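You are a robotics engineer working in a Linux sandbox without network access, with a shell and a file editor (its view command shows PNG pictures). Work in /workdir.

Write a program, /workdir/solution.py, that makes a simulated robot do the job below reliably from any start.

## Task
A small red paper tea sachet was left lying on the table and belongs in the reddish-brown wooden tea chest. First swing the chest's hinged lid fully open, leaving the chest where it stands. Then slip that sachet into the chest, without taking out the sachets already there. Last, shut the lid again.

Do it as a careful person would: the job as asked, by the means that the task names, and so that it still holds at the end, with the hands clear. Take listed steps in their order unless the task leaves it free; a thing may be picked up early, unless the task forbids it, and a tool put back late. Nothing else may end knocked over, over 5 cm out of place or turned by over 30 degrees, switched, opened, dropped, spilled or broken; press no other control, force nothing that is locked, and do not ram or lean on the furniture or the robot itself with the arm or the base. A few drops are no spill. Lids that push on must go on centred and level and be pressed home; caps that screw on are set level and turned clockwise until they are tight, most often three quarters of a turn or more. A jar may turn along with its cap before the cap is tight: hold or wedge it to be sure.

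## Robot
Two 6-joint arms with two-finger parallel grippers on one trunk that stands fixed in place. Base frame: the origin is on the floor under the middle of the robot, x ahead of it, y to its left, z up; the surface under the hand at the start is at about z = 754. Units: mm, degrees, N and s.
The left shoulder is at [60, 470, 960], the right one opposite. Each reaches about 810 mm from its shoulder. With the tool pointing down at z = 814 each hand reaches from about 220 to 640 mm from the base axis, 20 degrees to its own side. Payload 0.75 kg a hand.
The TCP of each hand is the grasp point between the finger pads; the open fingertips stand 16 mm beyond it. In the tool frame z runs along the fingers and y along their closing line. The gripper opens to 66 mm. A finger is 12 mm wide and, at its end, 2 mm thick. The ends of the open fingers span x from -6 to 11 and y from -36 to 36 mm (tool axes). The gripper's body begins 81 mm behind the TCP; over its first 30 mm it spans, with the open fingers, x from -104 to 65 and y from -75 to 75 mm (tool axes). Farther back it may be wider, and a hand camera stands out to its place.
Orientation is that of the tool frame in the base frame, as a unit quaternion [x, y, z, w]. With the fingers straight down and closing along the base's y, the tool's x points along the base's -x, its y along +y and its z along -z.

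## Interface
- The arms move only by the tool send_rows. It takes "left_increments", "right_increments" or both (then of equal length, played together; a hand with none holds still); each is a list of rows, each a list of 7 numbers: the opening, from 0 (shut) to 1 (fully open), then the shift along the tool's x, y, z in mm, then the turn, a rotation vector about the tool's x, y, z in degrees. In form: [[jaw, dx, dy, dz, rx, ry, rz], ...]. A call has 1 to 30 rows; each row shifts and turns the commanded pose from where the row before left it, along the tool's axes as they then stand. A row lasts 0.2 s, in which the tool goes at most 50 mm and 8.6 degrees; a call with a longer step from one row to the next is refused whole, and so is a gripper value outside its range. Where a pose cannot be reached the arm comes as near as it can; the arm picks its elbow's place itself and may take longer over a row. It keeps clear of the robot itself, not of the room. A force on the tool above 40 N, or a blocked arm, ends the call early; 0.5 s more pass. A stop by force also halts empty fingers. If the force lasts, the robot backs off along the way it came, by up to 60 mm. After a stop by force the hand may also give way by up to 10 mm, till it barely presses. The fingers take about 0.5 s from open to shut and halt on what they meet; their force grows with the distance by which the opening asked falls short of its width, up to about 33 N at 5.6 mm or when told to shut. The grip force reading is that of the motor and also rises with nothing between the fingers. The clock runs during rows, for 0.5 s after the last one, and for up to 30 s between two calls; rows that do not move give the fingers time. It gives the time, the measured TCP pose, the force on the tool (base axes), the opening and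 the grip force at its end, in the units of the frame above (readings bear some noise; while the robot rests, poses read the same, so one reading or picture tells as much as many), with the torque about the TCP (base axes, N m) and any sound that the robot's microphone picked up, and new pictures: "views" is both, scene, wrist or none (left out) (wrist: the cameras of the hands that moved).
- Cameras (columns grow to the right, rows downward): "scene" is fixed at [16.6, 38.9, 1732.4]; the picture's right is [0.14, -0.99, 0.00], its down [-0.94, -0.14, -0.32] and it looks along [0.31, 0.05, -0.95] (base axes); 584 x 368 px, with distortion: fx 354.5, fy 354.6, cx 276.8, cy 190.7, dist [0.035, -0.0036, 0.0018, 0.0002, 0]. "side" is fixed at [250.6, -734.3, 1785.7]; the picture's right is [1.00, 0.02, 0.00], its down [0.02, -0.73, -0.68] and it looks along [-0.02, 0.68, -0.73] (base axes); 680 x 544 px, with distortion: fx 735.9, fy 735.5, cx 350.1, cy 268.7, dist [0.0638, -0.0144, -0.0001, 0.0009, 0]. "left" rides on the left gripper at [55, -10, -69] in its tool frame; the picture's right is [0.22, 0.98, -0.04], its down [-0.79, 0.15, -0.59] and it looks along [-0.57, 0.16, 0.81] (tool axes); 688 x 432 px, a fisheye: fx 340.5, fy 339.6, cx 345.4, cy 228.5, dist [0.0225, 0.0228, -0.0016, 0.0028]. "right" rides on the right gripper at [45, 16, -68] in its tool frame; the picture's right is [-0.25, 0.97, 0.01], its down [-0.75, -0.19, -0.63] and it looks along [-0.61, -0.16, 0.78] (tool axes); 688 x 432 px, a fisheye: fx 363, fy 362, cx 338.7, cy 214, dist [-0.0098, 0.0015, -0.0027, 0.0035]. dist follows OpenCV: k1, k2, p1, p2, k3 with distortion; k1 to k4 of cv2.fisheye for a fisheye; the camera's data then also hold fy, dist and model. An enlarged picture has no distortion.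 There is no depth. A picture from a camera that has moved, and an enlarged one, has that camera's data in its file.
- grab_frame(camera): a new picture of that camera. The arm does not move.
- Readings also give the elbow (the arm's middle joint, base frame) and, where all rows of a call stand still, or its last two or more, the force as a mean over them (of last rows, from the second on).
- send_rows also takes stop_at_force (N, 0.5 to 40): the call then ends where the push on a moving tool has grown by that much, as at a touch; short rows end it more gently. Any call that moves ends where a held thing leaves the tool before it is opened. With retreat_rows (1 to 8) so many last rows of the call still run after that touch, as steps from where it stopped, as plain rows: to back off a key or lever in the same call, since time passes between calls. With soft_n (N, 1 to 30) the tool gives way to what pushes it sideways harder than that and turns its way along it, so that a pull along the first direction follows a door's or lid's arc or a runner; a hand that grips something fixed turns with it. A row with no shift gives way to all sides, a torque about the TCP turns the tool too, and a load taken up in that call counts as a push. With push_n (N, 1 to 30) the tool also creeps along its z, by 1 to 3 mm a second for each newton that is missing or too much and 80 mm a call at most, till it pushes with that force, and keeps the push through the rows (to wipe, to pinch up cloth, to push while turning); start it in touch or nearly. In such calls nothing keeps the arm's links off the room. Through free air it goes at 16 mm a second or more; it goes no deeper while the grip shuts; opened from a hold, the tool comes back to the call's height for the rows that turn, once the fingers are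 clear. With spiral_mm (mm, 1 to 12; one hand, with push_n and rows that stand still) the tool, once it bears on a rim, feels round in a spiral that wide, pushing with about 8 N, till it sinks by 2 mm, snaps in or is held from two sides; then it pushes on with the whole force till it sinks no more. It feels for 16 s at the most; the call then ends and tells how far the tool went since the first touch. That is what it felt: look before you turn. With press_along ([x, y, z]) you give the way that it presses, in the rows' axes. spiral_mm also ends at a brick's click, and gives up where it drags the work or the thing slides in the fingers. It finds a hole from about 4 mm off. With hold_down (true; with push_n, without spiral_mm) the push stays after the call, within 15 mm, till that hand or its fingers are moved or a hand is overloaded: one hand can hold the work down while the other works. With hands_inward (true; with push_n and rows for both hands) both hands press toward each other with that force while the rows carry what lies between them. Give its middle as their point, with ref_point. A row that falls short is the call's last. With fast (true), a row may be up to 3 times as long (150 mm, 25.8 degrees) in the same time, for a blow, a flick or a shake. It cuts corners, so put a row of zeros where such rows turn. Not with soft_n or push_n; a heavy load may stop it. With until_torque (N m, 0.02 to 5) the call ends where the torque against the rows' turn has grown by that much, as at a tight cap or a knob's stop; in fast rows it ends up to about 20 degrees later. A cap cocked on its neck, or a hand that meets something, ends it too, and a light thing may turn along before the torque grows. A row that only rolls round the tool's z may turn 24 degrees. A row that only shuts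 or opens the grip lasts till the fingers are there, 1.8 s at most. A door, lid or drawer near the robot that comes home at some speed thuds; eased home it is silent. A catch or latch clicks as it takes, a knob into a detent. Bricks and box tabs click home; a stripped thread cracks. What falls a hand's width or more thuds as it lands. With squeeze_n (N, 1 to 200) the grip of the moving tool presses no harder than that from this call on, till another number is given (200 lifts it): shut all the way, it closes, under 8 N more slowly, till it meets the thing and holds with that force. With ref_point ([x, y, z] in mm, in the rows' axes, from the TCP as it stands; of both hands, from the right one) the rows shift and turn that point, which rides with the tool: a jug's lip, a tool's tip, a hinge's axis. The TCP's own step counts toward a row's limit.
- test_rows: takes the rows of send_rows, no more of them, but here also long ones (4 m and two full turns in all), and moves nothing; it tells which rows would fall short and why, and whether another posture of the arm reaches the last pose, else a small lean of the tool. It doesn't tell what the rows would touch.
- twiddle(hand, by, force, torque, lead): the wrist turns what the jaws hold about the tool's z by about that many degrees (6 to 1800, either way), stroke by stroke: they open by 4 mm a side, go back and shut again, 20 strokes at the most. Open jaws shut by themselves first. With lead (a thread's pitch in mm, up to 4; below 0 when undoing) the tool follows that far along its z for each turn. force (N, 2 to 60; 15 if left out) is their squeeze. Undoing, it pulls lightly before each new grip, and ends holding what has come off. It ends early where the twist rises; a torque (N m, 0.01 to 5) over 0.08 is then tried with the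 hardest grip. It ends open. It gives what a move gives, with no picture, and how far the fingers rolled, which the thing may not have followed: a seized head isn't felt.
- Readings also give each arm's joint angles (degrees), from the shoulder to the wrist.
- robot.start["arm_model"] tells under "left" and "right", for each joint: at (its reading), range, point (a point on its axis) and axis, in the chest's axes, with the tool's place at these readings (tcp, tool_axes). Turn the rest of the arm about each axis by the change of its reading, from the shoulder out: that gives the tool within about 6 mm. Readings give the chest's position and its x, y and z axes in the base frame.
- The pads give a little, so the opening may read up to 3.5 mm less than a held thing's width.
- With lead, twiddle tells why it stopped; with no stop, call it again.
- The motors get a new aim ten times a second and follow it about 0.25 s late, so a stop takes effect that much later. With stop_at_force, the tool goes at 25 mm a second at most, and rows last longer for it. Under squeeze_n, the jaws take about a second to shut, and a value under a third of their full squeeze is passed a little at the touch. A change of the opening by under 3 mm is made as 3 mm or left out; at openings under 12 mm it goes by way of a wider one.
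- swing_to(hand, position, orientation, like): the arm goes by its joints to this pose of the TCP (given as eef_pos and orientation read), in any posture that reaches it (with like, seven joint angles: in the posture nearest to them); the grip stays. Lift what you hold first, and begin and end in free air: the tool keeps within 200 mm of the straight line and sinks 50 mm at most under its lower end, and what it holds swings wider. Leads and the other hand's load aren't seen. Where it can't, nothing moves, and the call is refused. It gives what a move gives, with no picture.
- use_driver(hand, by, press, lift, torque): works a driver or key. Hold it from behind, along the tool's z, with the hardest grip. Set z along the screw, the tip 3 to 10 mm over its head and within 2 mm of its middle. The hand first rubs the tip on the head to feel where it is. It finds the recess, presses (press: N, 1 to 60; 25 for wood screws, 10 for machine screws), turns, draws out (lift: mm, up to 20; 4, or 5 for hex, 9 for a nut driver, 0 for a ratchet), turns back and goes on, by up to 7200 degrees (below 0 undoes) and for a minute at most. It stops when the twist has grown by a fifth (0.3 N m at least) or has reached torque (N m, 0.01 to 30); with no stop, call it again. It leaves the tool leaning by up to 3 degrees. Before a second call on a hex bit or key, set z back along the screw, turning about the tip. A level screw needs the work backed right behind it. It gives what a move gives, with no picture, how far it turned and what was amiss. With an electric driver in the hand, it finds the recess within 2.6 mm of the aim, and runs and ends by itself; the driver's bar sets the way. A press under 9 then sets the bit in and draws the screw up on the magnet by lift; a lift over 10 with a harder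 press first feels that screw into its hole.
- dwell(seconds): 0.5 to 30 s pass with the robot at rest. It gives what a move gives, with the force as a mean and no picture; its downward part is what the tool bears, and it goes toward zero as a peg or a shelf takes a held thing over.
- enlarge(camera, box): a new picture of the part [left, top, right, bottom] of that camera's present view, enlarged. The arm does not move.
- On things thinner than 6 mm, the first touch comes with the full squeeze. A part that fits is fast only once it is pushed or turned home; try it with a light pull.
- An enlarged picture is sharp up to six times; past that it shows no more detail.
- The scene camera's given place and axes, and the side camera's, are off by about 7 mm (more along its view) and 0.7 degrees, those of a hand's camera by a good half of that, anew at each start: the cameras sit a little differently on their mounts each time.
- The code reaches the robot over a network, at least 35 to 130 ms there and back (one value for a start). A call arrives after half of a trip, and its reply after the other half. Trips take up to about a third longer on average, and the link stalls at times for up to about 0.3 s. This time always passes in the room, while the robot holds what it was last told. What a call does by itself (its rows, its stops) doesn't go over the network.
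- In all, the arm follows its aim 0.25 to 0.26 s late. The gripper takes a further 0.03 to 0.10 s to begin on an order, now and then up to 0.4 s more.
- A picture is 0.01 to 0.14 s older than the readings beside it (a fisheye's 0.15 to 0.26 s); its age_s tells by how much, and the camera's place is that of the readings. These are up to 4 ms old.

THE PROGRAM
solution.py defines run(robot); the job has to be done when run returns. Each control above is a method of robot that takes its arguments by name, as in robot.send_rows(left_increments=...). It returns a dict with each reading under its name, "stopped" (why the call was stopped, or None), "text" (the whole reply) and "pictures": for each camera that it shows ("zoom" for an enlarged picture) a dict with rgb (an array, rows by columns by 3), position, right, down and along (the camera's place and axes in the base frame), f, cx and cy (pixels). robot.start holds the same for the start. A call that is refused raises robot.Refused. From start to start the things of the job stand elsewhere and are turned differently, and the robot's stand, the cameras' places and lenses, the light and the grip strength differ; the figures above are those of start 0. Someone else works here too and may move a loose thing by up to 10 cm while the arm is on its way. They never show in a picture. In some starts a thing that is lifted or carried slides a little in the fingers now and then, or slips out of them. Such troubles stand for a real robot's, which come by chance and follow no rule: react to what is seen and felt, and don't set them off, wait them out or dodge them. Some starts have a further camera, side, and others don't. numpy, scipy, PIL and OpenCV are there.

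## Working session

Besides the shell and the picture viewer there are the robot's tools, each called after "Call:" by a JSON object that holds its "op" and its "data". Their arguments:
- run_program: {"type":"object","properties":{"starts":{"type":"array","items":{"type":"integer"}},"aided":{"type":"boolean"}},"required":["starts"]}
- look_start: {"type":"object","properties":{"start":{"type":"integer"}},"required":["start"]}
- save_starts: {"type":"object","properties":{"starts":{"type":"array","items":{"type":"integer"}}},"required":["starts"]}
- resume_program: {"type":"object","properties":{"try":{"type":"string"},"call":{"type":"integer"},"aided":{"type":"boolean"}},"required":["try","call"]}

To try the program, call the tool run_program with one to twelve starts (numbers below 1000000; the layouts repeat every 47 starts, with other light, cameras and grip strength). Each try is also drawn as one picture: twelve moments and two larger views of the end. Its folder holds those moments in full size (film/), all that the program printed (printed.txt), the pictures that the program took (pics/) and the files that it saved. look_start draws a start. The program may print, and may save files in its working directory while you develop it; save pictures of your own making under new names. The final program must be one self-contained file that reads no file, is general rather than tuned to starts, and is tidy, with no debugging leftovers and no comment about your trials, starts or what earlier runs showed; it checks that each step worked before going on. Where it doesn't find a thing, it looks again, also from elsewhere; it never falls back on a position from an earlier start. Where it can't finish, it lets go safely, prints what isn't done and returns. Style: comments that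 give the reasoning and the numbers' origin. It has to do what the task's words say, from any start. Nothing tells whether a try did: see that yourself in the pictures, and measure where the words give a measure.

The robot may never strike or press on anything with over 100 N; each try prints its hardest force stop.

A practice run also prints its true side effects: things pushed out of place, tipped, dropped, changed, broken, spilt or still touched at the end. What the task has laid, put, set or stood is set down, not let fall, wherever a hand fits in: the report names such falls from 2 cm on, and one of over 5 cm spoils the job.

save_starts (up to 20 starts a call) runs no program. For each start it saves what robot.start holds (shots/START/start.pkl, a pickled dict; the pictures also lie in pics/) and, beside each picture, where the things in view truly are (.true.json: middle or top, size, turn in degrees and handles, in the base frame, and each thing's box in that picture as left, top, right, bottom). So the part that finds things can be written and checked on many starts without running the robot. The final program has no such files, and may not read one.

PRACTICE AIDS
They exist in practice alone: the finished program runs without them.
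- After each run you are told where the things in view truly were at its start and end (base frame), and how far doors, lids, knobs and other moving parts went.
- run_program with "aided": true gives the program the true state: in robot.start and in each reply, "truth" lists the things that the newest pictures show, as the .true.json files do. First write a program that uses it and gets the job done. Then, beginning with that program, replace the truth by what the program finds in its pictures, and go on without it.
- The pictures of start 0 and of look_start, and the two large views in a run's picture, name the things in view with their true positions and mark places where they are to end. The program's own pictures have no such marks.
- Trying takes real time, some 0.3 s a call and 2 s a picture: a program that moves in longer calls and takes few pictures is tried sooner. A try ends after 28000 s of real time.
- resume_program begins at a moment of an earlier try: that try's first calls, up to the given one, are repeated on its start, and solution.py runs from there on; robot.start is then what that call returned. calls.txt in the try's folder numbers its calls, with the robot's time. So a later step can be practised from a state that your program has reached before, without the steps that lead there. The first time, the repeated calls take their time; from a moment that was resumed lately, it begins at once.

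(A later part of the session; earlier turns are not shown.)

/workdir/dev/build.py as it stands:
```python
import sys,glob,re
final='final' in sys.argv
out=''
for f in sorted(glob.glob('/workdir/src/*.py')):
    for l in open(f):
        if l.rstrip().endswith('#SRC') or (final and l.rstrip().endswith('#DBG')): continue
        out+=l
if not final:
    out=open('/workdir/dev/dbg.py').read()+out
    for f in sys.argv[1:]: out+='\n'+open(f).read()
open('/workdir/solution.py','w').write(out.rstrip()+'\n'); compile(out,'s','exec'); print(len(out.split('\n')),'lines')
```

```bash
cd /workdir; for s in 1003 21 68 84 16; do echo == $s; sed -n '/plan put_in/,/stowed/p' runs/039_start$s/log.txt | cut -c1-170 | grep -v "fit[0-9]\|^chest\|slots"; done
```

```text
== 1003
plan put_in right 1.31 (51, False, 0)
  move r 119.7 [361.7  95.4 892.2] err [-2.2 -2.  -7.1] [ 0.3  1.2 -0.1] F [-6.3, -13.3, 1.8] op 56.3 q [ 64.  47.  56. -13.  56.  22.]
 HELD [11.2 -0.4 12.5] [ 0.  -0.   2.3  2.  -0.4  0. ] 0.67 0.81 56.3
   TRUTH chest moved [0.  3.  0.  0.8] lid 92.0 sachet [363.0, 75.0, 863.0] 137.0 24 59.0
  sight chest [-0.  -2.5  3.4] [-0.1 -1.1  0.4] angle 92.0 share 0.77
  move r 124.1 [507.5  93.8 866.7] err [-1.3 -2.9 -5.5] [ 0.2  0.4 -0.3] F [-16.8, -22.4, 2.7] op 56.3 q [ 53.  56.  52. -20.  25.  22.]
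 HELD [10.9 -0.3 14.1] [ 0.3  0.1  0.4 -0.2  1.5  0.1] 0.72 0.9 56.3
   TRUTH chest moved [0.  3.  0.  0.8] lid 92.0 sachet [516.0, 81.0, 837.0] 135.0 49 59.0
  sight chest [-3.2  0.1  0.3] [0.5 0.4 0.2] angle 92.0 share 0.79
  move r 128.0 [507.7  93.9 811.4] err [ 0.1 -2.1 -4.5] [ 0.4  0.5 -0. ] F [-12.0, -20.1, 7.4] op 56.3 q [ 53.  62.  53. -26.  18.  28.]
 placed [ 0.1 -2.1 -4.5]
 HELD [10.5 -0.4 14.3] [ 0.4 -0.1 -0.3 -0.1  0.8 -0.1] 0.59 0.61 56.3
   TRUTH chest moved [0.  3.  0.  0.8] lid 92.0 sachet [519.0, 81.0, 783.0] 134.0 50 59.0
 lowest 14.99
  grip 130.9 66.0 {} 61.9 0.1
SETBACK braced
  move r 132.4 [507.8  92.1 817.3] err [-1.3 -2.4 -6.9] [ 0.1  0.8 -0.3] F [8.3, 13.8, -10.1] op 59.1 q [ 53.  61.  53. -24.  18.  26.]
  grip 133.8 66.0 {} 65.8 0.1
  move r 135.3 [493.9  78.6 834.9] err [-1.9 -0.5 -4.9] [ 0.   0.5 -0.4] F [15.1, 22.1, -10.5] op 66.1 q [ 53.  55.  63. -30.  16.  32.]
  grip 138.4 40 {} 39.2 0.1
  move r 139.8 [474.1  62.5 909.9] err [-0.6  0.3 -3.6] [ 0.2  0.3 -0.1] F [12.7, 17.5, -6.6] op 39.2 q [ 54.  42.  70. -27.  20.  29.]
  move r 141.2 [ 473.5   62.9 1040. ] err [-3.3  1.9 -0.7] [-0.1  0.2 -0.3] F [-1.4, -1.4, -9.6] op 39.2 q [ 54.  36.  57. -15.  40.  16.]
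  swing r 143.1 [ 270. -450. 1080.] [ 15.6 -19.4 -12.7] [  4. -24. 112.  -4.  94.   3.] None
   TRUTH chest moved [1.  1.  0.  1.2] lid 92.0 sachet [512.0, 73.0, 772.0] 136.0 38 59.0
 stowed [31.  0.  0.  0.  1.  0.  0.  0.]
== 21
plan put_in right 10.5 (58, False, 0)
  move r 118.9 [454.9 -21.2 900.5] err [ 1.1 -0.5 -0.9] [ 0.3  0.3 -0.1] F [17.4, 22.1, 0.5] op 59.4 q [ 51.  41.  60. -12.  58.  31.]
 HELD [ 2.9 -0.6 16. ] [ 0.   0.1  0.9 -0.9  0.5 -0. ] 0.66 0.82 59.4
   TRUTH chest moved [ 6.  2.  0. -1.] lid 92.0 sachet [467.0, -16.0, 892.0] -65.0 25 62.0
  sight chest [-0.2  1.5  1. ] [-0.6  0.6 -0.1] angle 92.0 share 0.68
  move r 123.6 [593.8 -80.5 868.6] err [-1.6  1.6 -5. ] [-0.2  0.3 -0. ] F [-13.5, -9.2, 7.2] op 59.4 q [ 40.  45.  75. -73.  15.  81.]
 HELD [ 3.7 -0.6 15.9] [-0.8 -0.1  0.1  0.7 -0.4 -0. ] 0.74 0.86 59.4
   TRUTH chest moved [ 6.  2.  0. -1.] lid 92.0
  sight chest [ 1.6 -0.3 -0.9] [ 0.1 -0.5  0.2] angle 92.0 share 0.71
  move r 127.5 [594.8 -80.4 813.5] err [-1.3 -1.2 -4.3] [-0.   0.5 -0.2] F [-9.9, -8.6, 9.1] op 59.4 q [  39.   51.   76. -101.   14.  110.]
 placed [-1.3 -1.2 -4.3]
 HELD [-2.  -0.8 15.3] [ 5.3 -0.2  0.7  0.2 10.4  0.1] 0.41 0.48 59.4
   TRUTH chest moved [ 6.  2.  0. -1.] lid 92.0
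 lowest 17.71
  grip 130.3 66.0 {} 64.0 0.1
SETBACK braced
  move r 131.9 [594.3 -80.9 819.5] err [ 0.  -0.8 -2.1] [ 0.2 -0.   0.2] F [13.0, 11.3, -11.5] op 61.4 q [  39.   50.   76. -100.   14.  108.]
  grip 133.3 66.0 {} 66.0 0.1
  move r 134.7 [574.8 -90.  835. ] err [-1.2 -1.  -2.3] [-0.2  0.5 -0.2] F [15.1, 9.3, -10.4] op 66.0 q [  40.   45.   83. -104.   15.  113.]
  grip 137.8 40 {} 39.3 0.1
  move r 139.2 [ 550.2 -102.3  909.4] err [-1.8  1.8 -3.7] [-0.3  0.1 -0.1] F [13.6, 9.3, -8.7] op 39.3 q [ 41.  32.  90. -78.  15.  87.]
  move r 140.6 [ 548.3 -100.6 1040. ] err [-4.3 -1.7 -2.2] [-0.1  0.1 -0.1] F [-0.5, -2.0, -9.2] op 39.3 q [ 41.  22.  80. -31.  28.  37.]
  swing r 142.7 [ 270. -450. 1080.] [14.5  8.5  2.8] [  7. -24. 109.   0.  97.   6.] None
   TRUTH chest moved [ 6.   1.   0.  -0.5] lid 92.0 sachet [602.0, -78.0, 789.0] -66.0 42 62.0
 stowed [25.  0.  0.  0.  1.  0.  0.  0.]
== 68
plan put_in right 10.43 (58, False, 0)
  move r 138.2 [491.4 -24.6 901.5] err [ 0.3 -1.2 -0.1] [ 0.2  0.1 -0.3] F [18.1, 20.2, 0.8] op 59.3 q [ 51.  40.  61. -13.  58.  30.]
 HELD [11.5 -1.  16.8] [ 1.1 -0.3 -0.6  1.6  0.3  1.3] 0.66 0.81 59.3
   TRUTH chest moved [4. 2. 0. 0.] lid 92.0 sachet [462.0, -24.0, 891.0] 114.0 25 62.0
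  sight chest [ 3.4 -1.3  4. ] [ 0.   1.  -0.1] angle 92.0 share 0.71
  move r 142.9 [633.5 -83.2 869.5] err [-1.4 -0.8 -3.6] [ 0.   0.3 -0.4] F [-13.0, -11.5, 4.9] op 59.3 q [ 39.  45.  74. -58.  16.  63.]
 HELD [11.8 -0.6 16.5] [ 0.9 -0.1 -0.4 -0.3  1.2 -0.5] 0.8 0.85 59.3
   TRUTH chest moved [4. 2. 0. 0.] lid 92.0
  sight chest [-0.7  1.2 -0.1] [0.6 0.3 0.4] angle 92.0 share 0.79
  move r 147.3 [633.5 -83.2 814.5] err [ 1.9  0.1 -0.9] [-0.1 -0.2  0.2] F [-3.5, -3.4, 5.4] op 59.3 q [ 39.  51.  73. -82.  14.  88.]
 placed [ 1.9  0.1 -0.9]
 HELD [10.3 -0.8 17.1] [ 2.4 -0.1 -1.5  1.   3.4  0.5] 0.43 0.54 59.3
   TRUTH chest moved [4. 2. 0. 0.] lid 92.0
 lowest 13.03
  grip 151.2 66.0 {} 65.7 0.0
  move r 152.8 [616.9 -91.5 840. ] err [-0.4 -0.2 -3.3] [ 0.1  0.3 -0.3] F [14.8, 9.6, -11.2] op 66.1 q [ 39.  45.  80. -84.  14.  91.]
  grip 155.9 40 {} 39.5 0.1
  move r 157.4 [ 593.2 -102.6  914.1] err [-0.1 -1.2 -3.7] [ 0.2  0.2 -0.3] F [13.5, 9.3, -7.7] op 39.5 q [ 40.  33.  86. -60.  16.  66.]
  move r 159.0 [ 593.1 -103.8 1040. ] err [0.1 0.2 1.6] [ 0.2  0.1 -0.1] F [-1.4, -1.8, -9.6] op 39.5 q [ 40.  24.  75. -26.  33.  29.]
  swing r 161.1 [ 270. -450. 1080.] [-21.9   6.    1.1] [  8. -31. 114.   0.  98.   7.] None
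   TRUTH chest moved [4. 1. 0. 0.] lid 92.0 sachet [600.0, -82.0, 788.0] 115.0 40 62.0
 stowed [24.  0.  0.  0.  2.  0.  0.  0.]
== 84
plan put_in right 21.42 (58, False, 25)
  move r 97.7 [367.3  23.5 887.9] err [ 0.2 -0.4 -2.8] [ 0.1  0.5 -0.2] F [-8.6, -18.2, 0.1] op 53.8 q [ 64.  37.  70. -22.  56.  47.]
 HELD [14.8 -1.1 16.5] [0.  0.1 0.4 0.6 0.1 0.2] 0.85 0.87 53.8
   TRUTH chest moved [ 3.  -4.   0.  -0.6] lid 92.0 sachet [363.0, 11.0, 872.0] -66.0 25 57.0
  sight chest [ 2.3  4.2 -0.2] [1.4 0.6 0.6] angle 92.0 share 0.73
  move r 102.2 [454.  -58.5 863.8] err [-0.4  0.8 -2. ] [-0.3  0.2  0. ] F [-8.3, -13.1, 5.2] op 53.8 q [ 62.  38.  90. -77.  50. 113.]
 HELD [16.6 -1.5 16.1] [-2.  -0.3  1.5  1.  -2.9  0.2] 0.69 0.81 53.8
   TRUTH chest moved [ 3.  -4.   0.  -0.6] lid 92.0
  sight chest [-0.9 -3.6 -0.6] [ 0.2  0.8 -0.2] angle 92.0 share 0.8
  move r 106.1 [454.  -58.5 808.8] err [-0.   0.4 -1.9] [-0.1 -0.1 -0. ] F [-6.9, -13.4, 6.4] op 53.8 q [ 62.  45.  88. -82.  49. 120.]
 placed [-0.   0.4 -1.9]
 HELD [11.9 -1.2 15.5] [ 3.1 -0.1 -0.5 -0.   8.7 -0.3] 0.36 0.43 53.8
   TRUTH chest moved [ 3.  -4.   0.  -0.6] lid 92.0
 lowest 8.87
  grip 108.8 66.0 {} 63.5 0.0
SETBACK braced
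  move r 110.3 [454.4 -55.9 818. ] err [-0.3  0.4 -2.1] [-0.1  0.3  0.1] F [7.3, 11.0, -9.7] op 61.5 q [ 62.  44.  88. -82.  49. 120.]
  grip 111.5 66.0 {} 66.0 0.0
  move r 112.8 [433.3 -56.3 832.9] err [-0.5 -1.1 -2.6] [0.1 0.1 0.3] F [9.7, 13.7, -9.0] op 66.0 q [ 64.  41.  91. -80.  51. 119.]
  grip 116.1 40 {} 39.0 0.0
  move r 117.4 [406.7 -56.5 907.4] err [-1.  -0.9 -1.8] [-0.1  0.2 -0.1] F [8.5, 13.5, -5.8] op 39.0 q [ 67.  30.  94. -72.  56. 109.]
  move r 118.7 [ 405.7  -57.4 1040. ] err [-1.1 -1.  -0.6] [-0.1  0.2  0. ] F [0.1, -0.9, -8.1] op 39.0 q [ 67.  20.  83. -61.  65.  87.]
  swing r 120.7 [ 270. -450. 1080.] [ 15.4 -13.8   3.8] [  4. -25. 110.  -3.  96.  -0.] None
   TRUTH chest moved [ 2.  -4.   0.  -0.6] lid 92.0 sachet [450.0, -66.0, 784.0] -93.0 38 57.0
 stowed [36.  0.  0.  0.  1.  1.  0.  0.]
== 16
plan put_in right 6.42 (51, False, 0)
  move r 122.4 [371.1  63.8 891.7] err [-0.2 -2.1 -4.6] [0.4 0.6 0.1] F [2.9, 3.3, 5.8] op 56.4 q [ 64.  47.  55. -15.  56.  25.]
 HELD [ 9.  -0.6 15.5] [ 1.5 -0.1  0.2 -0.3  2.5  0. ] 0.49 0.84 56.4
   TRUTH chest moved [ 1.   1.   0.  -0.4] lid 92.0 sachet [365.0, 79.0, 865.0] 135.0 26 59.0
  sight chest [-0.  -1.9  2.8] [ 0.6 -1.3  0.3] angle 92.0 share 0.76
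  move r 126.7 [515.1  57.3 866.8] err [-0.7 -2.2 -5.2] [ 0.3  0.4 -0.1] F [-17.3, -23.0, 2.9] op 56.4 q [ 53.  56.  52. -21.  28.  23.]
 HELD [11.1 -0.2 16.2] [-2.2  0.4 -0.3  0.7 -4.2  0.1] 0.38 0.8 56.4
   TRUTH chest moved [ 1.   1.   0.  -0.4] lid 92.0
  sight chest [-4.5 -1.1  0.9] [0.5 0.4 0.4] angle 92.0 share 0.75
  move r 130.6 [515.6  57.5 812.1] err [-0.1 -2.8 -5.1] [ 0.3  0.4 -0.4] F [-11.4, -16.0, 7.6] op 56.4 q [ 53.  62.  49. -22.  25.  25.]
 placed [-0.1 -2.8 -5.1]
 HELD [10.9 -0.6 16.3] [ 0.2 -0.3 -0.1  0.6  0.   0.6] 0.49 0.55 56.4
   TRUTH chest moved [ 1.   1.   0.  -0.4] lid 92.0 sachet [516.0, 77.0, 782.0] 132.0 49 59.0
 lowest 12.83
  grip 133.4 66.0 {} 62.7 0.2
SETBACK braced
  move r 135.0 [515.4  55.4 817.3] err [-1.9 -3.5 -7.8] [ 0.1  1.  -0.4] F [6.2, 10.1, -10.1] op 59.7 q [ 53.  62.  50. -21.  26.  24.]
  grip 136.4 66.0 {} 65.4 0.0
  move r 137.8 [502.3  42.8 836.4] err [ 0.  -1.6 -3. ] [ 0.5  0.5 -0.2] F [17.5, 23.9, -7.5] op 65.7 q [ 53.  55.  59. -24.  24.  27.]
  grip 140.9 40 {} 39.3 0.1
  move r 142.2 [485.4  27.8 914.5] err [-0.  -1.6 -4.6] [-0.1  0.2 -0.3] F [14.3, 20.1, -5.4] op 39.3 q [ 54.  43.  66. -21.  28.  23.]
  move r 143.6 [ 473.    10.5 1040. ] err [-1.8  0.9 -2.4] [-0.1  0.3 -0.2] F [-0.9, -0.9, -8.5] op 39.3 q [ 54.  33.  60. -15.  45.  16.]
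  swing r 145.5 [ 270. -450. 1080.] [  3.4  13.5 -14.7] [ 12. -26. 114.  -4.  93.  12.] None
   TRUTH chest moved [ 3. -1.  0.  0.] lid 92.0 sachet [511.0, 72.0, 772.0] 135.0 39 59.0
 stowed [25.  0.  0.  0.  1.  0.  0.  0.]
```

```bash
cd /workdir; cp -r src old/src_039; python3 dev/build.py final; grep -n "log(\|tell(\|show(\|keep(" solution.py | grep -v np.log; awk 'length>112' solution.py | wc -l
```

```text
1518 lines
0
```

Call:
{"op": "run_program", "data": {"starts": [1013,1014,1015,1016,1017,1018,1019,1020,1021,1022,1023,1024]}}

```text
start 1013: the program ran to its end; ended at 213 s after 148 calls; force stops 0; side effects: none; picture: runs/040_start1013/film.png
truly, at the start (base frame, mm): tea chest lid middle [542.0, 135.0, 815.0], turned to -0.0 degrees (shut 0.0, open 92.0); tea sachet middle [355.0, -1.0, 750.0], turned 88.0 degrees; napkin middle [283.0, -296.0, 749.0], its own corners [[341.0, -207.0, 748.0], [341.0, -208.0, 750.0], [314.0, -395.0, 749.0], [316.0, -395.0, 748.0]], 52% lying open; fork middle [409.0, -276.0, 754.0], turned -112.0 degrees; tea chest middle [542.0, 135.0, 769.0], turned -108.0 degrees
truly, at the end (base frame, mm): tea chest lid middle [549.0, 136.0, 815.0], turned to -0.0 degrees (shut 0.0, open 92.0); tea sachet middle [482.0, 50.0, 773.0], turned 73.0 degrees; napkin middle [283.0, -296.0, 749.0], its own corners [[341.0, -207.0, 748.0], [341.0, -208.0, 750.0], [314.0, -395.0, 749.0], [316.0, -395.0, 748.0]], 52% lying open; fork middle [409.0, -276.0, 754.0], turned -112.0 degrees; bread plate middle [543.0, -344.0, 758.0], turned 115.0 degrees
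truly, parts that move: tea chest lid turns from 0 (shut) to 92 (open) degrees: -0 at the start, -0 to 92 on the way, -0 at the end
Setback while trying to put the sachet into the chest: the sachet is no longer where it was
Done: the sachet is in the chest and the lid is shut.

start 1014: the program ran to its end; ended at 201 s after 135 calls; force stops 0; side effects: none; picture: runs/040_start1014/film.png
truly, at the start (base frame, mm): tea chest lid middle [363.0, 119.0, 827.0], turned to 9.1 degrees (shut 0.0, open 92.0); tea sachet middle [344.0, -167.0, 747.0], turned -29.0 degrees; tea sachet middle [339.0, 58.0, 780.0], turned -54.0 degrees; tea sachet middle [298.0, 115.0, 780.0], turned -54.0 degrees; tea chest middle [359.0, 116.0, 766.0], turned -54.0 degrees; tea sachet middle [256.0, 174.0, 780.0], turned -54.0 degrees; napkin middle [515.0, -262.0, 745.0], its own corners [[493.0, -158.0, 745.0], [493.0, -159.0, 746.0], [606.0, -309.0, 746.0], [608.0, -308.0, 745.0]], 52% lying open
truly, at the end (base frame, mm): tea chest lid middle [361.0, 119.0, 815.0], turned to -0.0 degrees (shut 0.0, open 92.0); tea sachet middle [396.0, 9.0, 771.0], turned -53.0 degrees
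truly, parts that move: tea chest lid turns from 0 (shut) to 92 (open) degrees: 9.1 at the start, -0 to 92 on the way, -0 at the end
Setback while trying to put the sachet into the chest: the hand camera does not show the chest where it was
Done: the sachet is in the chest and the lid is shut.

start 1015: the program ran to its end; ended at 187 s after 134 calls; force stops 0; side effects: none; picture: runs/040_start1015/film.png
truly, at the start (base frame, mm): tea chest lid middle [433.0, 245.0, 837.0], turned to 11.6 degrees (shut 0.0, open 92.0); tea sachet middle [230.0, 131.0, 754.0], turned -63.0 degrees; bread plate middle [501.0, -334.0, 762.0], turned 81.0 degrees; fork middle [380.0, -276.0, 758.0], turned -111.0 degrees; napkin middle [237.0, -312.0, 752.0], its own corners [[283.0, -216.0, 752.0], [282.0, -217.0, 753.0], [281.0, -406.0, 753.0], [283.0, -405.0, 752.0]], 52% lying open; tea sachet middle [373.0, 350.0, 787.0], turned -88.0 degrees; tea sachet middle [375.0, 278.0, 787.0], turned -88.0 degrees; teaspoon middle [640.0, -337.0, 755.0], turned -106.0 degrees; tea sachet middle [378.0, 208.0, 787.0], turned -88.0 degrees; tea chest middle [427.0, 245.0, 773.0], turned -88.0 degrees
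truly, at the end (base frame, mm): tea chest lid middle [424.0, 246.0, 822.0], turned to -0.0 degrees (shut 0.0, open 92.0); tea sachet middle [392.0, 137.0, 778.0], turned -87.0 degrees; napkin middle [237.0, -312.0, 752.0], its own corners [[283.0, -216.0, 752.0], [282.0, -217.0, 753.0], [281.0, -406.0, 753.0], [283.0, -405.0, 752.0]], 52% lying open; fork middle [380.0, -276.0, 758.0], turned -111.0 degrees; tea chest middle [425.0, 246.0, 773.0], turned -87.0 degrees; bread plate middle [501.0, -334.0, 762.0], turned 81.0 degrees
truly, parts that move: tea chest lid turns from 0 (shut) to 92 (open) degrees: 11.6 at the start, -0 to 92 on the way, -0 at the end
Done: the sachet is in the chest and the lid is shut.

start 1016: the program ran to its end; ended at 195 s after 129 calls; force stops 0; side effects: none; picture: runs/040_start1016/film.png
truly, at the start (base frame, mm): tea chest lid middle [431.0, 198.0, 824.0], turned to -0.0 degrees (shut 0.0, open 92.0); tea sachet middle [304.0, 59.0, 757.0], turned -149.0 degrees; tea chest middle [431.0, 198.0, 777.0], turned -86.0 degrees; fork middle [360.0, -213.0, 761.0], turned -64.0 degrees; napkin middle [256.0, -245.0, 756.0], its own corners [[294.0, -146.0, 755.0], [294.0, -147.0, 757.0], [306.0, -335.0, 756.0], [308.0, -335.0, 755.0]], 52% lying open; bread plate middle [556.0, -183.0, 765.0], turned 157.0 degrees
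truly, at the end (base frame, mm): tea chest lid middle [431.0, 195.0, 824.0], turned to -0.0 degrees (shut 0.0, open 92.0); tea sachet middle [401.0, 86.0, 781.0], turned -85.0 degrees; napkin middle [256.0, -245.0, 756.0], its own corners [[294.0, -146.0, 755.0], [294.0, -147.0, 757.0], [306.0, -335.0, 756.0], [308.0, -335.0, 755.0]], 52% lying open; fork middle [360.0, -213.0, 761.0], turned -64.0 degrees; tea chest middle [432.0, 195.0, 777.0], turned -85.0 degrees
truly, parts that move: tea chest lid turns from 0 (shut) to 92 (open) degrees: -0 at the start, -0 to 92 on the way, -0 at the end
Done: the sachet is in the chest and the lid is shut.

start 1017: the program ran to its end; ended at 287 s after 188 calls; force stops 0; side effects: none; picture: runs/040_start1017/film.png
truly, at the start (base frame, mm): tea chest lid middle [468.0, 7.0, 818.0], turned to -0.0 degrees (shut 0.0, open 92.0); tea sachet middle [298.0, -41.0, 752.0], turned 35.0 degrees; tea chest middle [468.0, 7.0, 771.0], turned -105.0 degrees; napkin middle [289.0, -362.0, 750.0], its own corners [[344.0, -272.0, 750.0], [343.0, -273.0, 751.0], [322.0, -460.0, 751.0], [325.0, -460.0, 750.0]], 52% lying open; fork middle [409.0, -340.0, 756.0], turned -65.0 degrees
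truly, at the end (base frame, mm): tea chest lid middle [569.0, -22.0, 868.0], turned to 89.7 degrees (shut 0.0, open 92.0); tea sachet middle [298.0, -41.0, 752.0], turned 35.0 degrees; tea chest top [472.0, 2.0, 755.0], turned -104.0 degrees; napkin middle [289.0, -362.0, 750.0], its own corners [[344.0, -272.0, 750.0], [343.0, -273.0, 751.0], [322.0, -460.0, 751.0], [325.0, -460.0, 750.0]], 52% lying open; fork middle [409.0, -340.0, 756.0], turned -65.0 degrees; bread plate middle [557.0, -334.0, 760.0], turned 114.0 degrees
truly, parts that move: tea chest lid turns from 0 (shut) to 92 (open) degrees: -0 at the start, -0 to 89.7 on the way, 89.7 at the end
Not done: open the lid; put the sachet into the chest; shut the lid

start 1018: the program ran to its end; ended at 211 s after 156 calls; force stops 0; side effects: none; picture: runs/040_start1018/film.png
truly, at the start (base frame, mm): tea chest lid middle [453.0, 53.0, 830.0], turned to 9.6 degrees (shut 0.0, open 92.0); tea sachet middle [320.0, -24.0, 749.0], turned -152.0 degrees; tea sachet middle [373.0, 144.0, 782.0], turned -76.0 degrees; tea sachet middle [390.0, 74.0, 782.0], turned -76.0 degrees; tea sachet middle [407.0, 6.0, 782.0], turned -76.0 degrees; tea chest middle [448.0, 52.0, 768.0], turned -76.0 degrees; fork middle [373.0, -278.0, 752.0], turned -101.0 degrees; napkin middle [272.0, -317.0, 747.0], its own corners [[314.0, -220.0, 747.0], [314.0, -221.0, 748.0], [318.0, -409.0, 748.0], [320.0, -409.0, 747.0]], 52% lying open; bread plate middle [517.0, -290.0, 757.0], turned 104.0 degrees
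truly, at the end (base frame, mm): tea chest lid middle [451.0, 48.0, 817.0], turned to -0.0 degrees (shut 0.0, open 92.0); tea sachet middle [435.0, -68.0, 773.0], turned 102.0 degrees; tea chest top [452.0, 48.0, 752.0], turned -78.0 degrees; napkin middle [272.0, -317.0, 747.0], its own corners [[314.0, -220.0, 747.0], [314.0, -221.0, 748.0], [318.0, -409.0, 748.0], [320.0, -409.0, 747.0]], 52% lying open; fork middle [373.0, -278.0, 752.0], turned -101.0 degrees; bread plate middle [517.0, -290.0, 757.0], turned 104.0 degrees; tea sachet middle [379.0, 142.0, 782.0], turned -78.0 degrees; tea sachet middle [385.0, 144.0, 782.0], turned -78.0 degrees; tea sachet middle [391.0, 144.0, 782.0], turned -78.0 degrees; tea sachet middle [402.0, 148.0, 782.0], turned -78.0 degrees; tea sachet middle [396.0, 145.0, 782.0], turned -78.0 degrees; tea sachet middle [408.0, 148.0, 782.0], turned -78.0 degrees
truly, parts that move: tea chest lid turns from 0 (shut) to 92 (open) degrees: 9.6 at the start, -0 to 92 on the way, -0 at the end
Done: the sachet is in the chest and the lid is shut.

start 1019: the program ran to its end; ended at 202 s after 144 calls; force stops 0; side effects: none; picture: runs/040_start1019/film.png
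truly, at the start (base frame, mm): tea chest lid middle [474.0, 240.0, 820.0], turned to -0.0 degrees (shut 0.0, open 92.0); tea sachet middle [318.0, 186.0, 755.0], turned 101.0 degrees; fork middle [431.0, -273.0, 759.0], turned -116.0 degrees; napkin middle [289.0, -324.0, 753.0], its own corners [[333.0, -227.0, 753.0], [333.0, -228.0, 754.0], [334.0, -417.0, 754.0], [336.0, -417.0, 753.0]], 52% lying open; bread plate middle [580.0, -353.0, 763.0], turned 86.0 degrees; tea chest middle [474.0, 240.0, 774.0], turned -85.0 degrees; teaspoon middle [707.0, -318.0, 756.0], turned -71.0 degrees
truly, at the end (base frame, mm): tea chest lid middle [484.0, 252.0, 820.0], turned to -0.0 degrees (shut 0.0, open 92.0); tea sachet middle [454.0, 142.0, 778.0], turned 95.0 degrees; napkin middle [289.0, -324.0, 753.0], its own corners [[333.0, -227.0, 753.0], [333.0, -228.0, 754.0], [334.0, -417.0, 754.0], [336.0, -417.0, 753.0]], 52% lying open; fork middle [431.0, -273.0, 759.0], turned -116.0 degrees; tea chest middle [484.0, 252.0, 774.0], turned -85.0 degrees; bread plate middle [580.0, -353.0, 763.0], turned 86.0 degrees
truly, parts that move: tea chest lid turns from 0 (shut) to 92 (open) degrees: -0 at the start, -0 to 92 on the way, -0 at the end
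Setback while trying to put the sachet into the chest: the sachet is no longer where it was
Done: the sachet is in the chest and the lid is shut.

start 1020: the program ran to its end; ended at 236 s after 157 calls; force stops 0; side effects: none; picture: runs/040_start1020/film.png
truly, at the start (base frame, mm): tea chest lid middle [430.0, 111.0, 840.0], turned to 7.4 degrees (shut 0.0, open 92.0); tea sachet middle [294.0, 33.0, 757.0], turned -6.0 degrees; tea sachet middle [371.0, 225.0, 793.0], turned -90.0 degrees; tea sachet middle [372.0, 73.0, 793.0], turned -90.0 degrees; tea sachet middle [372.0, 148.0, 793.0], turned -90.0 degrees; tea chest middle [426.0, 111.0, 778.0], turned -90.0 degrees; napkin middle [278.0, -265.0, 755.0], its own corners [[330.0, -173.0, 755.0], [329.0, -173.0, 756.0], [315.0, -362.0, 756.0], [317.0, -361.0, 755.0]], 52% lying open; fork middle [395.0, -235.0, 761.0], turned -84.0 degrees
truly, at the end (base frame, mm): tea chest lid middle [426.0, 107.0, 830.0], turned to -0.0 degrees (shut 0.0, open 92.0); tea sachet middle [384.0, -10.0, 784.0], turned 89.0 degrees; napkin middle [278.0, -265.0, 755.0], its own corners [[330.0, -173.0, 755.0], [329.0, -173.0, 756.0], [315.0, -362.0, 756.0], [317.0, -361.0, 755.0]], 52% lying open; tea sachet middle [374.0, 222.0, 793.0], turned -91.0 degrees; fork middle [395.0, -235.0, 761.0], turned -84.0 degrees; tea sachet middle [373.0, 146.0, 793.0], turned -91.0 degrees
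truly, parts that move: tea chest lid turns from 0 (shut) to 92 (open) degrees: 7.4 at the start, -0 to 92 on the way, -0 at the end
Done: the sachet is in the chest and the lid is shut.

start 1021: the program ran to its end; ended at 185 s after 130 calls; force stops 0; side effects: none; picture: runs/040_start1021/film.png
truly, at the start (base frame, mm): tea chest lid middle [452.0, 316.0, 824.0], turned to -0.0 degrees (shut 0.0, open 92.0); tea sachet middle [296.0, 181.0, 754.0], turned -34.0 degrees; napkin middle [308.0, -241.0, 753.0], its own corners [[344.0, -141.0, 752.0], [344.0, -142.0, 754.0], [361.0, -330.0, 753.0], [363.0, -329.0, 752.0]], 52% lying open; fork middle [439.0, -169.0, 758.0], turned -90.0 degrees; tea chest middle [452.0, 316.0, 775.0], turned -82.0 degrees; bread plate middle [602.0, -180.0, 762.0], turned 69.0 degrees
truly, at the end (base frame, mm): tea chest lid middle [457.0, 311.0, 824.0], turned to -0.0 degrees (shut 0.0, open 92.0); tea sachet middle [435.0, 195.0, 780.0], turned -82.0 degrees; tea chest middle [457.0, 311.0, 775.0], turned -82.0 degrees; napkin middle [308.0, -241.0, 753.0], its own corners [[344.0, -141.0, 752.0], [344.0, -142.0, 754.0], [361.0, -330.0, 753.0], [363.0, -329.0, 752.0]], 52% lying open
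truly, parts that move: tea chest lid turns from 0 (shut) to 92 (open) degrees: -0 at the start, -0 to 92 on the way, -0 at the end
Done: the sachet is in the chest and the lid is shut.

start 1022: the program ran to its end; ended at 202 s after 144 calls; force stops 0; side effects: none; picture: runs/040_start1022/film.png
truly, at the start (base frame, mm): tea chest lid middle [518.0, 197.0, 826.0], turned to -0.0 degrees (shut 0.0, open 92.0); tea sachet middle [403.0, 10.0, 754.0], turned 128.0 degrees; napkin middle [307.0, -298.0, 752.0], its own corners [[354.0, -203.0, 752.0], [353.0, -204.0, 753.0], [349.0, -392.0, 752.0], [351.0, -392.0, 752.0]], 52% lying open; tea chest middle [518.0, 197.0, 775.0], turned -84.0 degrees
truly, at the end (base frame, mm): tea chest lid middle [515.0, 194.0, 826.0], turned to -0.0 degrees (shut 0.0, open 92.0); tea sachet middle [487.0, 76.0, 780.0], turned -83.0 degrees; napkin middle [307.0, -298.0, 752.0], its own corners [[354.0, -203.0, 752.0], [353.0, -204.0, 753.0], [349.0, -392.0, 752.0], [351.0, -392.0, 752.0]], 52% lying open; fork middle [471.0, -318.0, 757.0], turned -110.0 degrees
truly, parts that move: tea chest lid turns from 0 (shut) to 92 (open) degrees: -0 at the start, -0 to 92 on the way, -0 at the end
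Done: the sachet is in the chest and the lid is shut.

start 1023: the program ran to its end; ended at 187 s after 129 calls; force stops 0; side effects: none; picture: runs/040_start1023/film.png
truly, at the start (base frame, mm): tea chest lid middle [466.0, 290.0, 842.0], turned to 16.3 degrees (shut 0.0, open 92.0); tea sachet middle [330.0, 177.0, 754.0], turned -75.0 degrees; fork middle [456.0, -229.0, 758.0], turned -74.0 degrees; tea sachet middle [390.0, 386.0, 787.0], turned -81.0 degrees; napkin middle [291.0, -228.0, 753.0], its own corners [[331.0, -130.0, 752.0], [331.0, -131.0, 754.0], [341.0, -319.0, 753.0], [343.0, -319.0, 752.0]], 52% lying open; tea sachet middle [401.0, 315.0, 787.0], turned -81.0 degrees; tea sachet middle [412.0, 247.0, 787.0], turned -81.0 degrees; tea chest middle [456.0, 289.0, 774.0], turned -81.0 degrees; bread plate middle [620.0, -212.0, 762.0], turned 133.0 degrees
truly, at the end (base frame, mm): tea chest lid middle [453.0, 286.0, 822.0], turned to -0.0 degrees (shut 0.0, open 92.0); tea sachet middle [430.0, 172.0, 779.0], turned -82.0 degrees; tea sachet middle [389.0, 385.0, 787.0], turned -82.0 degrees; tea sachet middle [399.0, 314.0, 787.0], turned -82.0 degrees; tea sachet middle [409.0, 246.0, 788.0], turned -82.0 degrees; napkin middle [291.0, -228.0, 753.0], its own corners [[331.0, -130.0, 752.0], [331.0, -131.0, 754.0], [341.0, -319.0, 753.0], [343.0, -319.0, 752.0]], 52% lying open; tea chest middle [453.0, 286.0, 774.0], turned -82.0 degrees; fork middle [456.0, -229.0, 758.0], turned -74.0 degrees
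truly, parts that move: tea chest lid turns from 0 (shut) to 92 (open) degrees: 16.3 at the start, -0 to 92 on the way, -0 at the end
Done: the sachet is in the chest and the lid is shut.

start 1024: the program ran to its end; ended at 195 s after 131 calls; force stops 0; side effects: none; picture: runs/040_start1024/film.png
truly, at the start (base frame, mm): tea chest lid middle [487.0, 37.0, 824.0], turned to -0.0 degrees (shut 0.0, open 92.0); tea sachet middle [352.0, -146.0, 759.0], turned -34.0 degrees; tea chest middle [487.0, 37.0, 778.0], turned -92.0 degrees
truly, at the end (base frame, mm): tea chest lid middle [492.0, 35.0, 824.0], turned to -0.0 degrees (shut 0.0, open 92.0); tea sachet middle [451.0, -68.0, 782.0], turned -91.0 degrees; napkin middle [402.0, -363.0, 758.0], its own corners [[441.0, -264.0, 757.0], [440.0, -265.0, 759.0], [452.0, -453.0, 758.0], [454.0, -452.0, 757.0]], 52% lying open; fork middle [556.0, -310.0, 763.0], turned -66.0 degrees
truly, parts that move: tea chest lid turns from 0 (shut) to 92 (open) degrees: -0 at the start, -0 to 91.7 on the way, -0 at the end
Done: the sachet is in the chest and the lid is shut.
```

```bash
cd /workdir; python3 dev/build.py; cat runs/040_start1017/calls.txt | awk '{printf "%s:%s:%s ",$1,$2,substr($4,1,4)}'; echo; ls runs/040_start1017/pics | grep png | tr '\n' ' '
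```

```text
1595 lines
1:0.8:send 2:2.6:swin 3:3.5:send 4:5.3:swin 5:5.4:grab 6:5.7:enla 7:6.9:enla 8:8.3:enla 9:11.1:swin 10:12.7:send 11:13.8:dwel 12:14.0:grab 13:16.0:send 14:17.1:dwel 15:17.2:grab 16:18.5:send 17:19.6:dwel 18:19.7:grab 19:21.0:send 20:23.2:send 21:26.0:send 22:28.3:send 23:29.3:send 24:30.9:send 25:32.0:dwel 26:32.1:grab 27:36.5:swin 28:38.5:send 29:39.6:dwel 30:39.7:grab 31:41.8:send 32:42.9:dwel 33:43.0:grab 34:45.9:send 35:47.5:send 36:50.1:send 37:53.7:send 38:55.1:send 39:57.4:send 40:58.5:dwel 41:58.6:grab 42:62.9:send 43:66.3:send 44:67.7:send 45:70.2:send 46:71.3:dwel 47:71.4:grab 48:75.4:send 49:76.4:send 50:78.2:swin 51:79.0:send 52:81.0:swin 53:81.1:grab 54:81.4:enla 55:84.6:swin 56:85.6:send 57:86.7:dwel 58:86.8:grab 59:90.8:swin 60:93.0:send 61:94.1:dwel 62:94.2:grab 63:96.3:send 64:97.4:dwel 65:97.5:grab 66:100.6:send 67:102.2:send 68:104.7:send 69:106.5:send 70:107.9:send 71:110.1:send 72:111.2:dwel 73:111.3:grab 74:114.5:send 75:115.5:send 76:117.4:swin 77:118.2:send 78:120.2:swin 79:120.3:grab 80:120.5:enla 81:123.8:swin 82:124.8:send 83:125.9:dwel 84:126.0:grab 85:130.3:swin 86:132.7:send 87:133.8:dwel 88:133.9:grab 89:136.1:send 90:137.2:dwel 91:137.3:grab 92:140.2:send 93:142.0:send 94:144.7:send 95:146.5:send 96:147.9:send 97:150.2:send 98:151.3:dwel 99:151.4:grab 100:154.5:send 101:155.6:send 102:156.6:swin 103:159.3:swin 104:160.1:send 105:162.0:swin 106:162.1:grab 107:162.4:enla 108:165.7:swin 109:166.7:send 110:167.8:dwel 111:167.9:grab 112:171.3:swin 113:173.3:send 114:174.5:dwel 115:174.6:grab 116:176.6:send 117:177.7:dwel 118:177.8:grab 119:180.8:send 120:182.4:send 121:185.0:send 122:187.0:send 123:188.4:send 124:190.5:send 125:191.6:dwel 126:191.8:grab 127:195.0:send 128:196.0:send 129:198.0:swin 130:198.8:send 131:200.9:swin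 132:200.9:grab 133:201.2:enla 134:204.5:swin 135:205.5:send 136:206.6:dwel 137:206.7:grab 138:211.4:swin 139:213.6:send 140:214.7:dwel 141:214.8:grab 142:217.0:send 143:218.1:dwel 144:218.2:grab 145:221.0:send 146:222.7:send 147:225.7:send 148:227.5:send 149:228.9:send 150:231.3:send 151:232.5:dwel 152:232.6:grab 153:235.4:send 154:236.6:send 155:239.6:swin 156:240.4:send 157:242.5:swin 158:242.6:grab 159:242.8:enla 160:246.1:swin 161:247.1:send 162:248.2:dwel 163:248.3:grab 164:252.2:swin 165:253.4:send 166:254.7:swin 167:256.3:swin 168:257.4:dwel 169:257.5:grab 170:259.6:send 171:260.7:dwel 172:260.8:grab 173:263.7:send 174:265.3:send 175:268.4:send 176:270.2:send 177:271.6:send 178:274.4:send 179:275.4:dwel 180:275.5:grab 181:278.6:send 182:279.7:send 183:281.0:swin 184:283.7:swin 185:284.7:send 186:286.7:swin 187:286.8:grab 188:287.1:enla 
000_left.png 000_right.png 000_scene.png 000_side.png 006_scene.png 007_zoom.png 008_zoom.png 009_zoom.png 014_left.png 018_left.png 021_left.png 031_left.png 036_right.png 040_right.png 050_left.png 058_left.png 066_scene.png 067_zoom.png 072_left.png 077_right.png 080_right.png 090_left.png 097_scene.png 098_zoom.png 102_left.png 107_right.png 111_right.png 120_left.png 128_scene.png 129_zoom.png 133_left.png 138_right.png 141_right.png 151_left.png 158_scene.png 159_zoom.png 163_left.png 168_right.png 171_right.png 180_left.png 187_scene.png 188_zoom.png 192_left.png 199_right.png 202_right.png 211_left.png 219_scene.png 220_zoom.png 
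```

Call:
{"op": "run_program", "data": {"starts": [1017,1014], "aided": true}}

```text
start 1017: the program ran to its end; ended at 218 s after 181 calls; force stops 0; side effects: none; picture: runs/041_start1017/film.png
truly, at the start (base frame, mm): tea chest lid middle [468.0, 7.0, 818.0], turned to -0.0 degrees (shut 0.0, open 92.0); tea sachet middle [298.0, -41.0, 752.0], turned 35.0 degrees; tea chest middle [468.0, 7.0, 771.0], turned -105.0 degrees; napkin middle [289.0, -362.0, 750.0], its own corners [[344.0, -272.0, 750.0], [343.0, -273.0, 751.0], [322.0, -460.0, 751.0], [325.0, -460.0, 750.0]], 52% lying open; fork middle [409.0, -340.0, 756.0], turned -65.0 degrees
truly, at the end (base frame, mm): tea chest lid middle [476.0, 0.0, 818.0], turned to -0.0 degrees (shut 0.0, open 92.0); tea sachet middle [416.0, -94.0, 776.0], turned 79.0 degrees; napkin middle [289.0, -362.0, 750.0], its own corners [[344.0, -272.0, 750.0], [343.0, -273.0, 751.0], [322.0, -460.0, 751.0], [325.0, -460.0, 750.0]], 52% lying open; fork middle [409.0, -340.0, 756.0], turned -65.0 degrees; bread plate middle [557.0, -334.0, 760.0], turned 114.0 degrees
truly, parts that move: tea chest lid turns from 0 (shut) to 92 (open) degrees: -0 at the start, -0 to 90.2 on the way, -0 at the end
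Done: the sachet is in the chest and the lid is shut.

start 1014: the program ran to its end; ended at 199 s after 169 calls; force stops 0; side effects: none; picture: runs/041_start1014/film.png
truly, at the start (base frame, mm): tea chest lid middle [363.0, 119.0, 827.0], turned to 9.1 degrees (shut 0.0, open 92.0); tea sachet middle [344.0, -167.0, 747.0], turned -29.0 degrees; tea sachet middle [339.0, 58.0, 780.0], turned -54.0 degrees; tea sachet middle [298.0, 115.0, 780.0], turned -54.0 degrees; tea chest middle [359.0, 116.0, 766.0], turned -54.0 degrees; tea sachet middle [256.0, 174.0, 780.0], turned -54.0 degrees; napkin middle [515.0, -262.0, 745.0], its own corners [[493.0, -158.0, 745.0], [493.0, -159.0, 746.0], [606.0, -309.0, 746.0], [608.0, -308.0, 745.0]], 52% lying open
truly, at the end (base frame, mm): tea chest lid middle [362.0, 120.0, 815.0], turned to -0.0 degrees (shut 0.0, open 92.0); tea sachet middle [395.0, 10.0, 771.0], turned -53.0 degrees; napkin middle [515.0, -262.0, 745.0], its own corners [[493.0, -158.0, 745.0], [493.0, -159.0, 746.0], [606.0, -309.0, 746.0], [608.0, -308.0, 745.0]], 52% lying open
truly, parts that move: tea chest lid turns from 0 (shut) to 92 (open) degrees: 9.1 at the start, -0 to 92 on the way, -0 at the end
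Done: the sachet is in the chest and the lid is shut.
```

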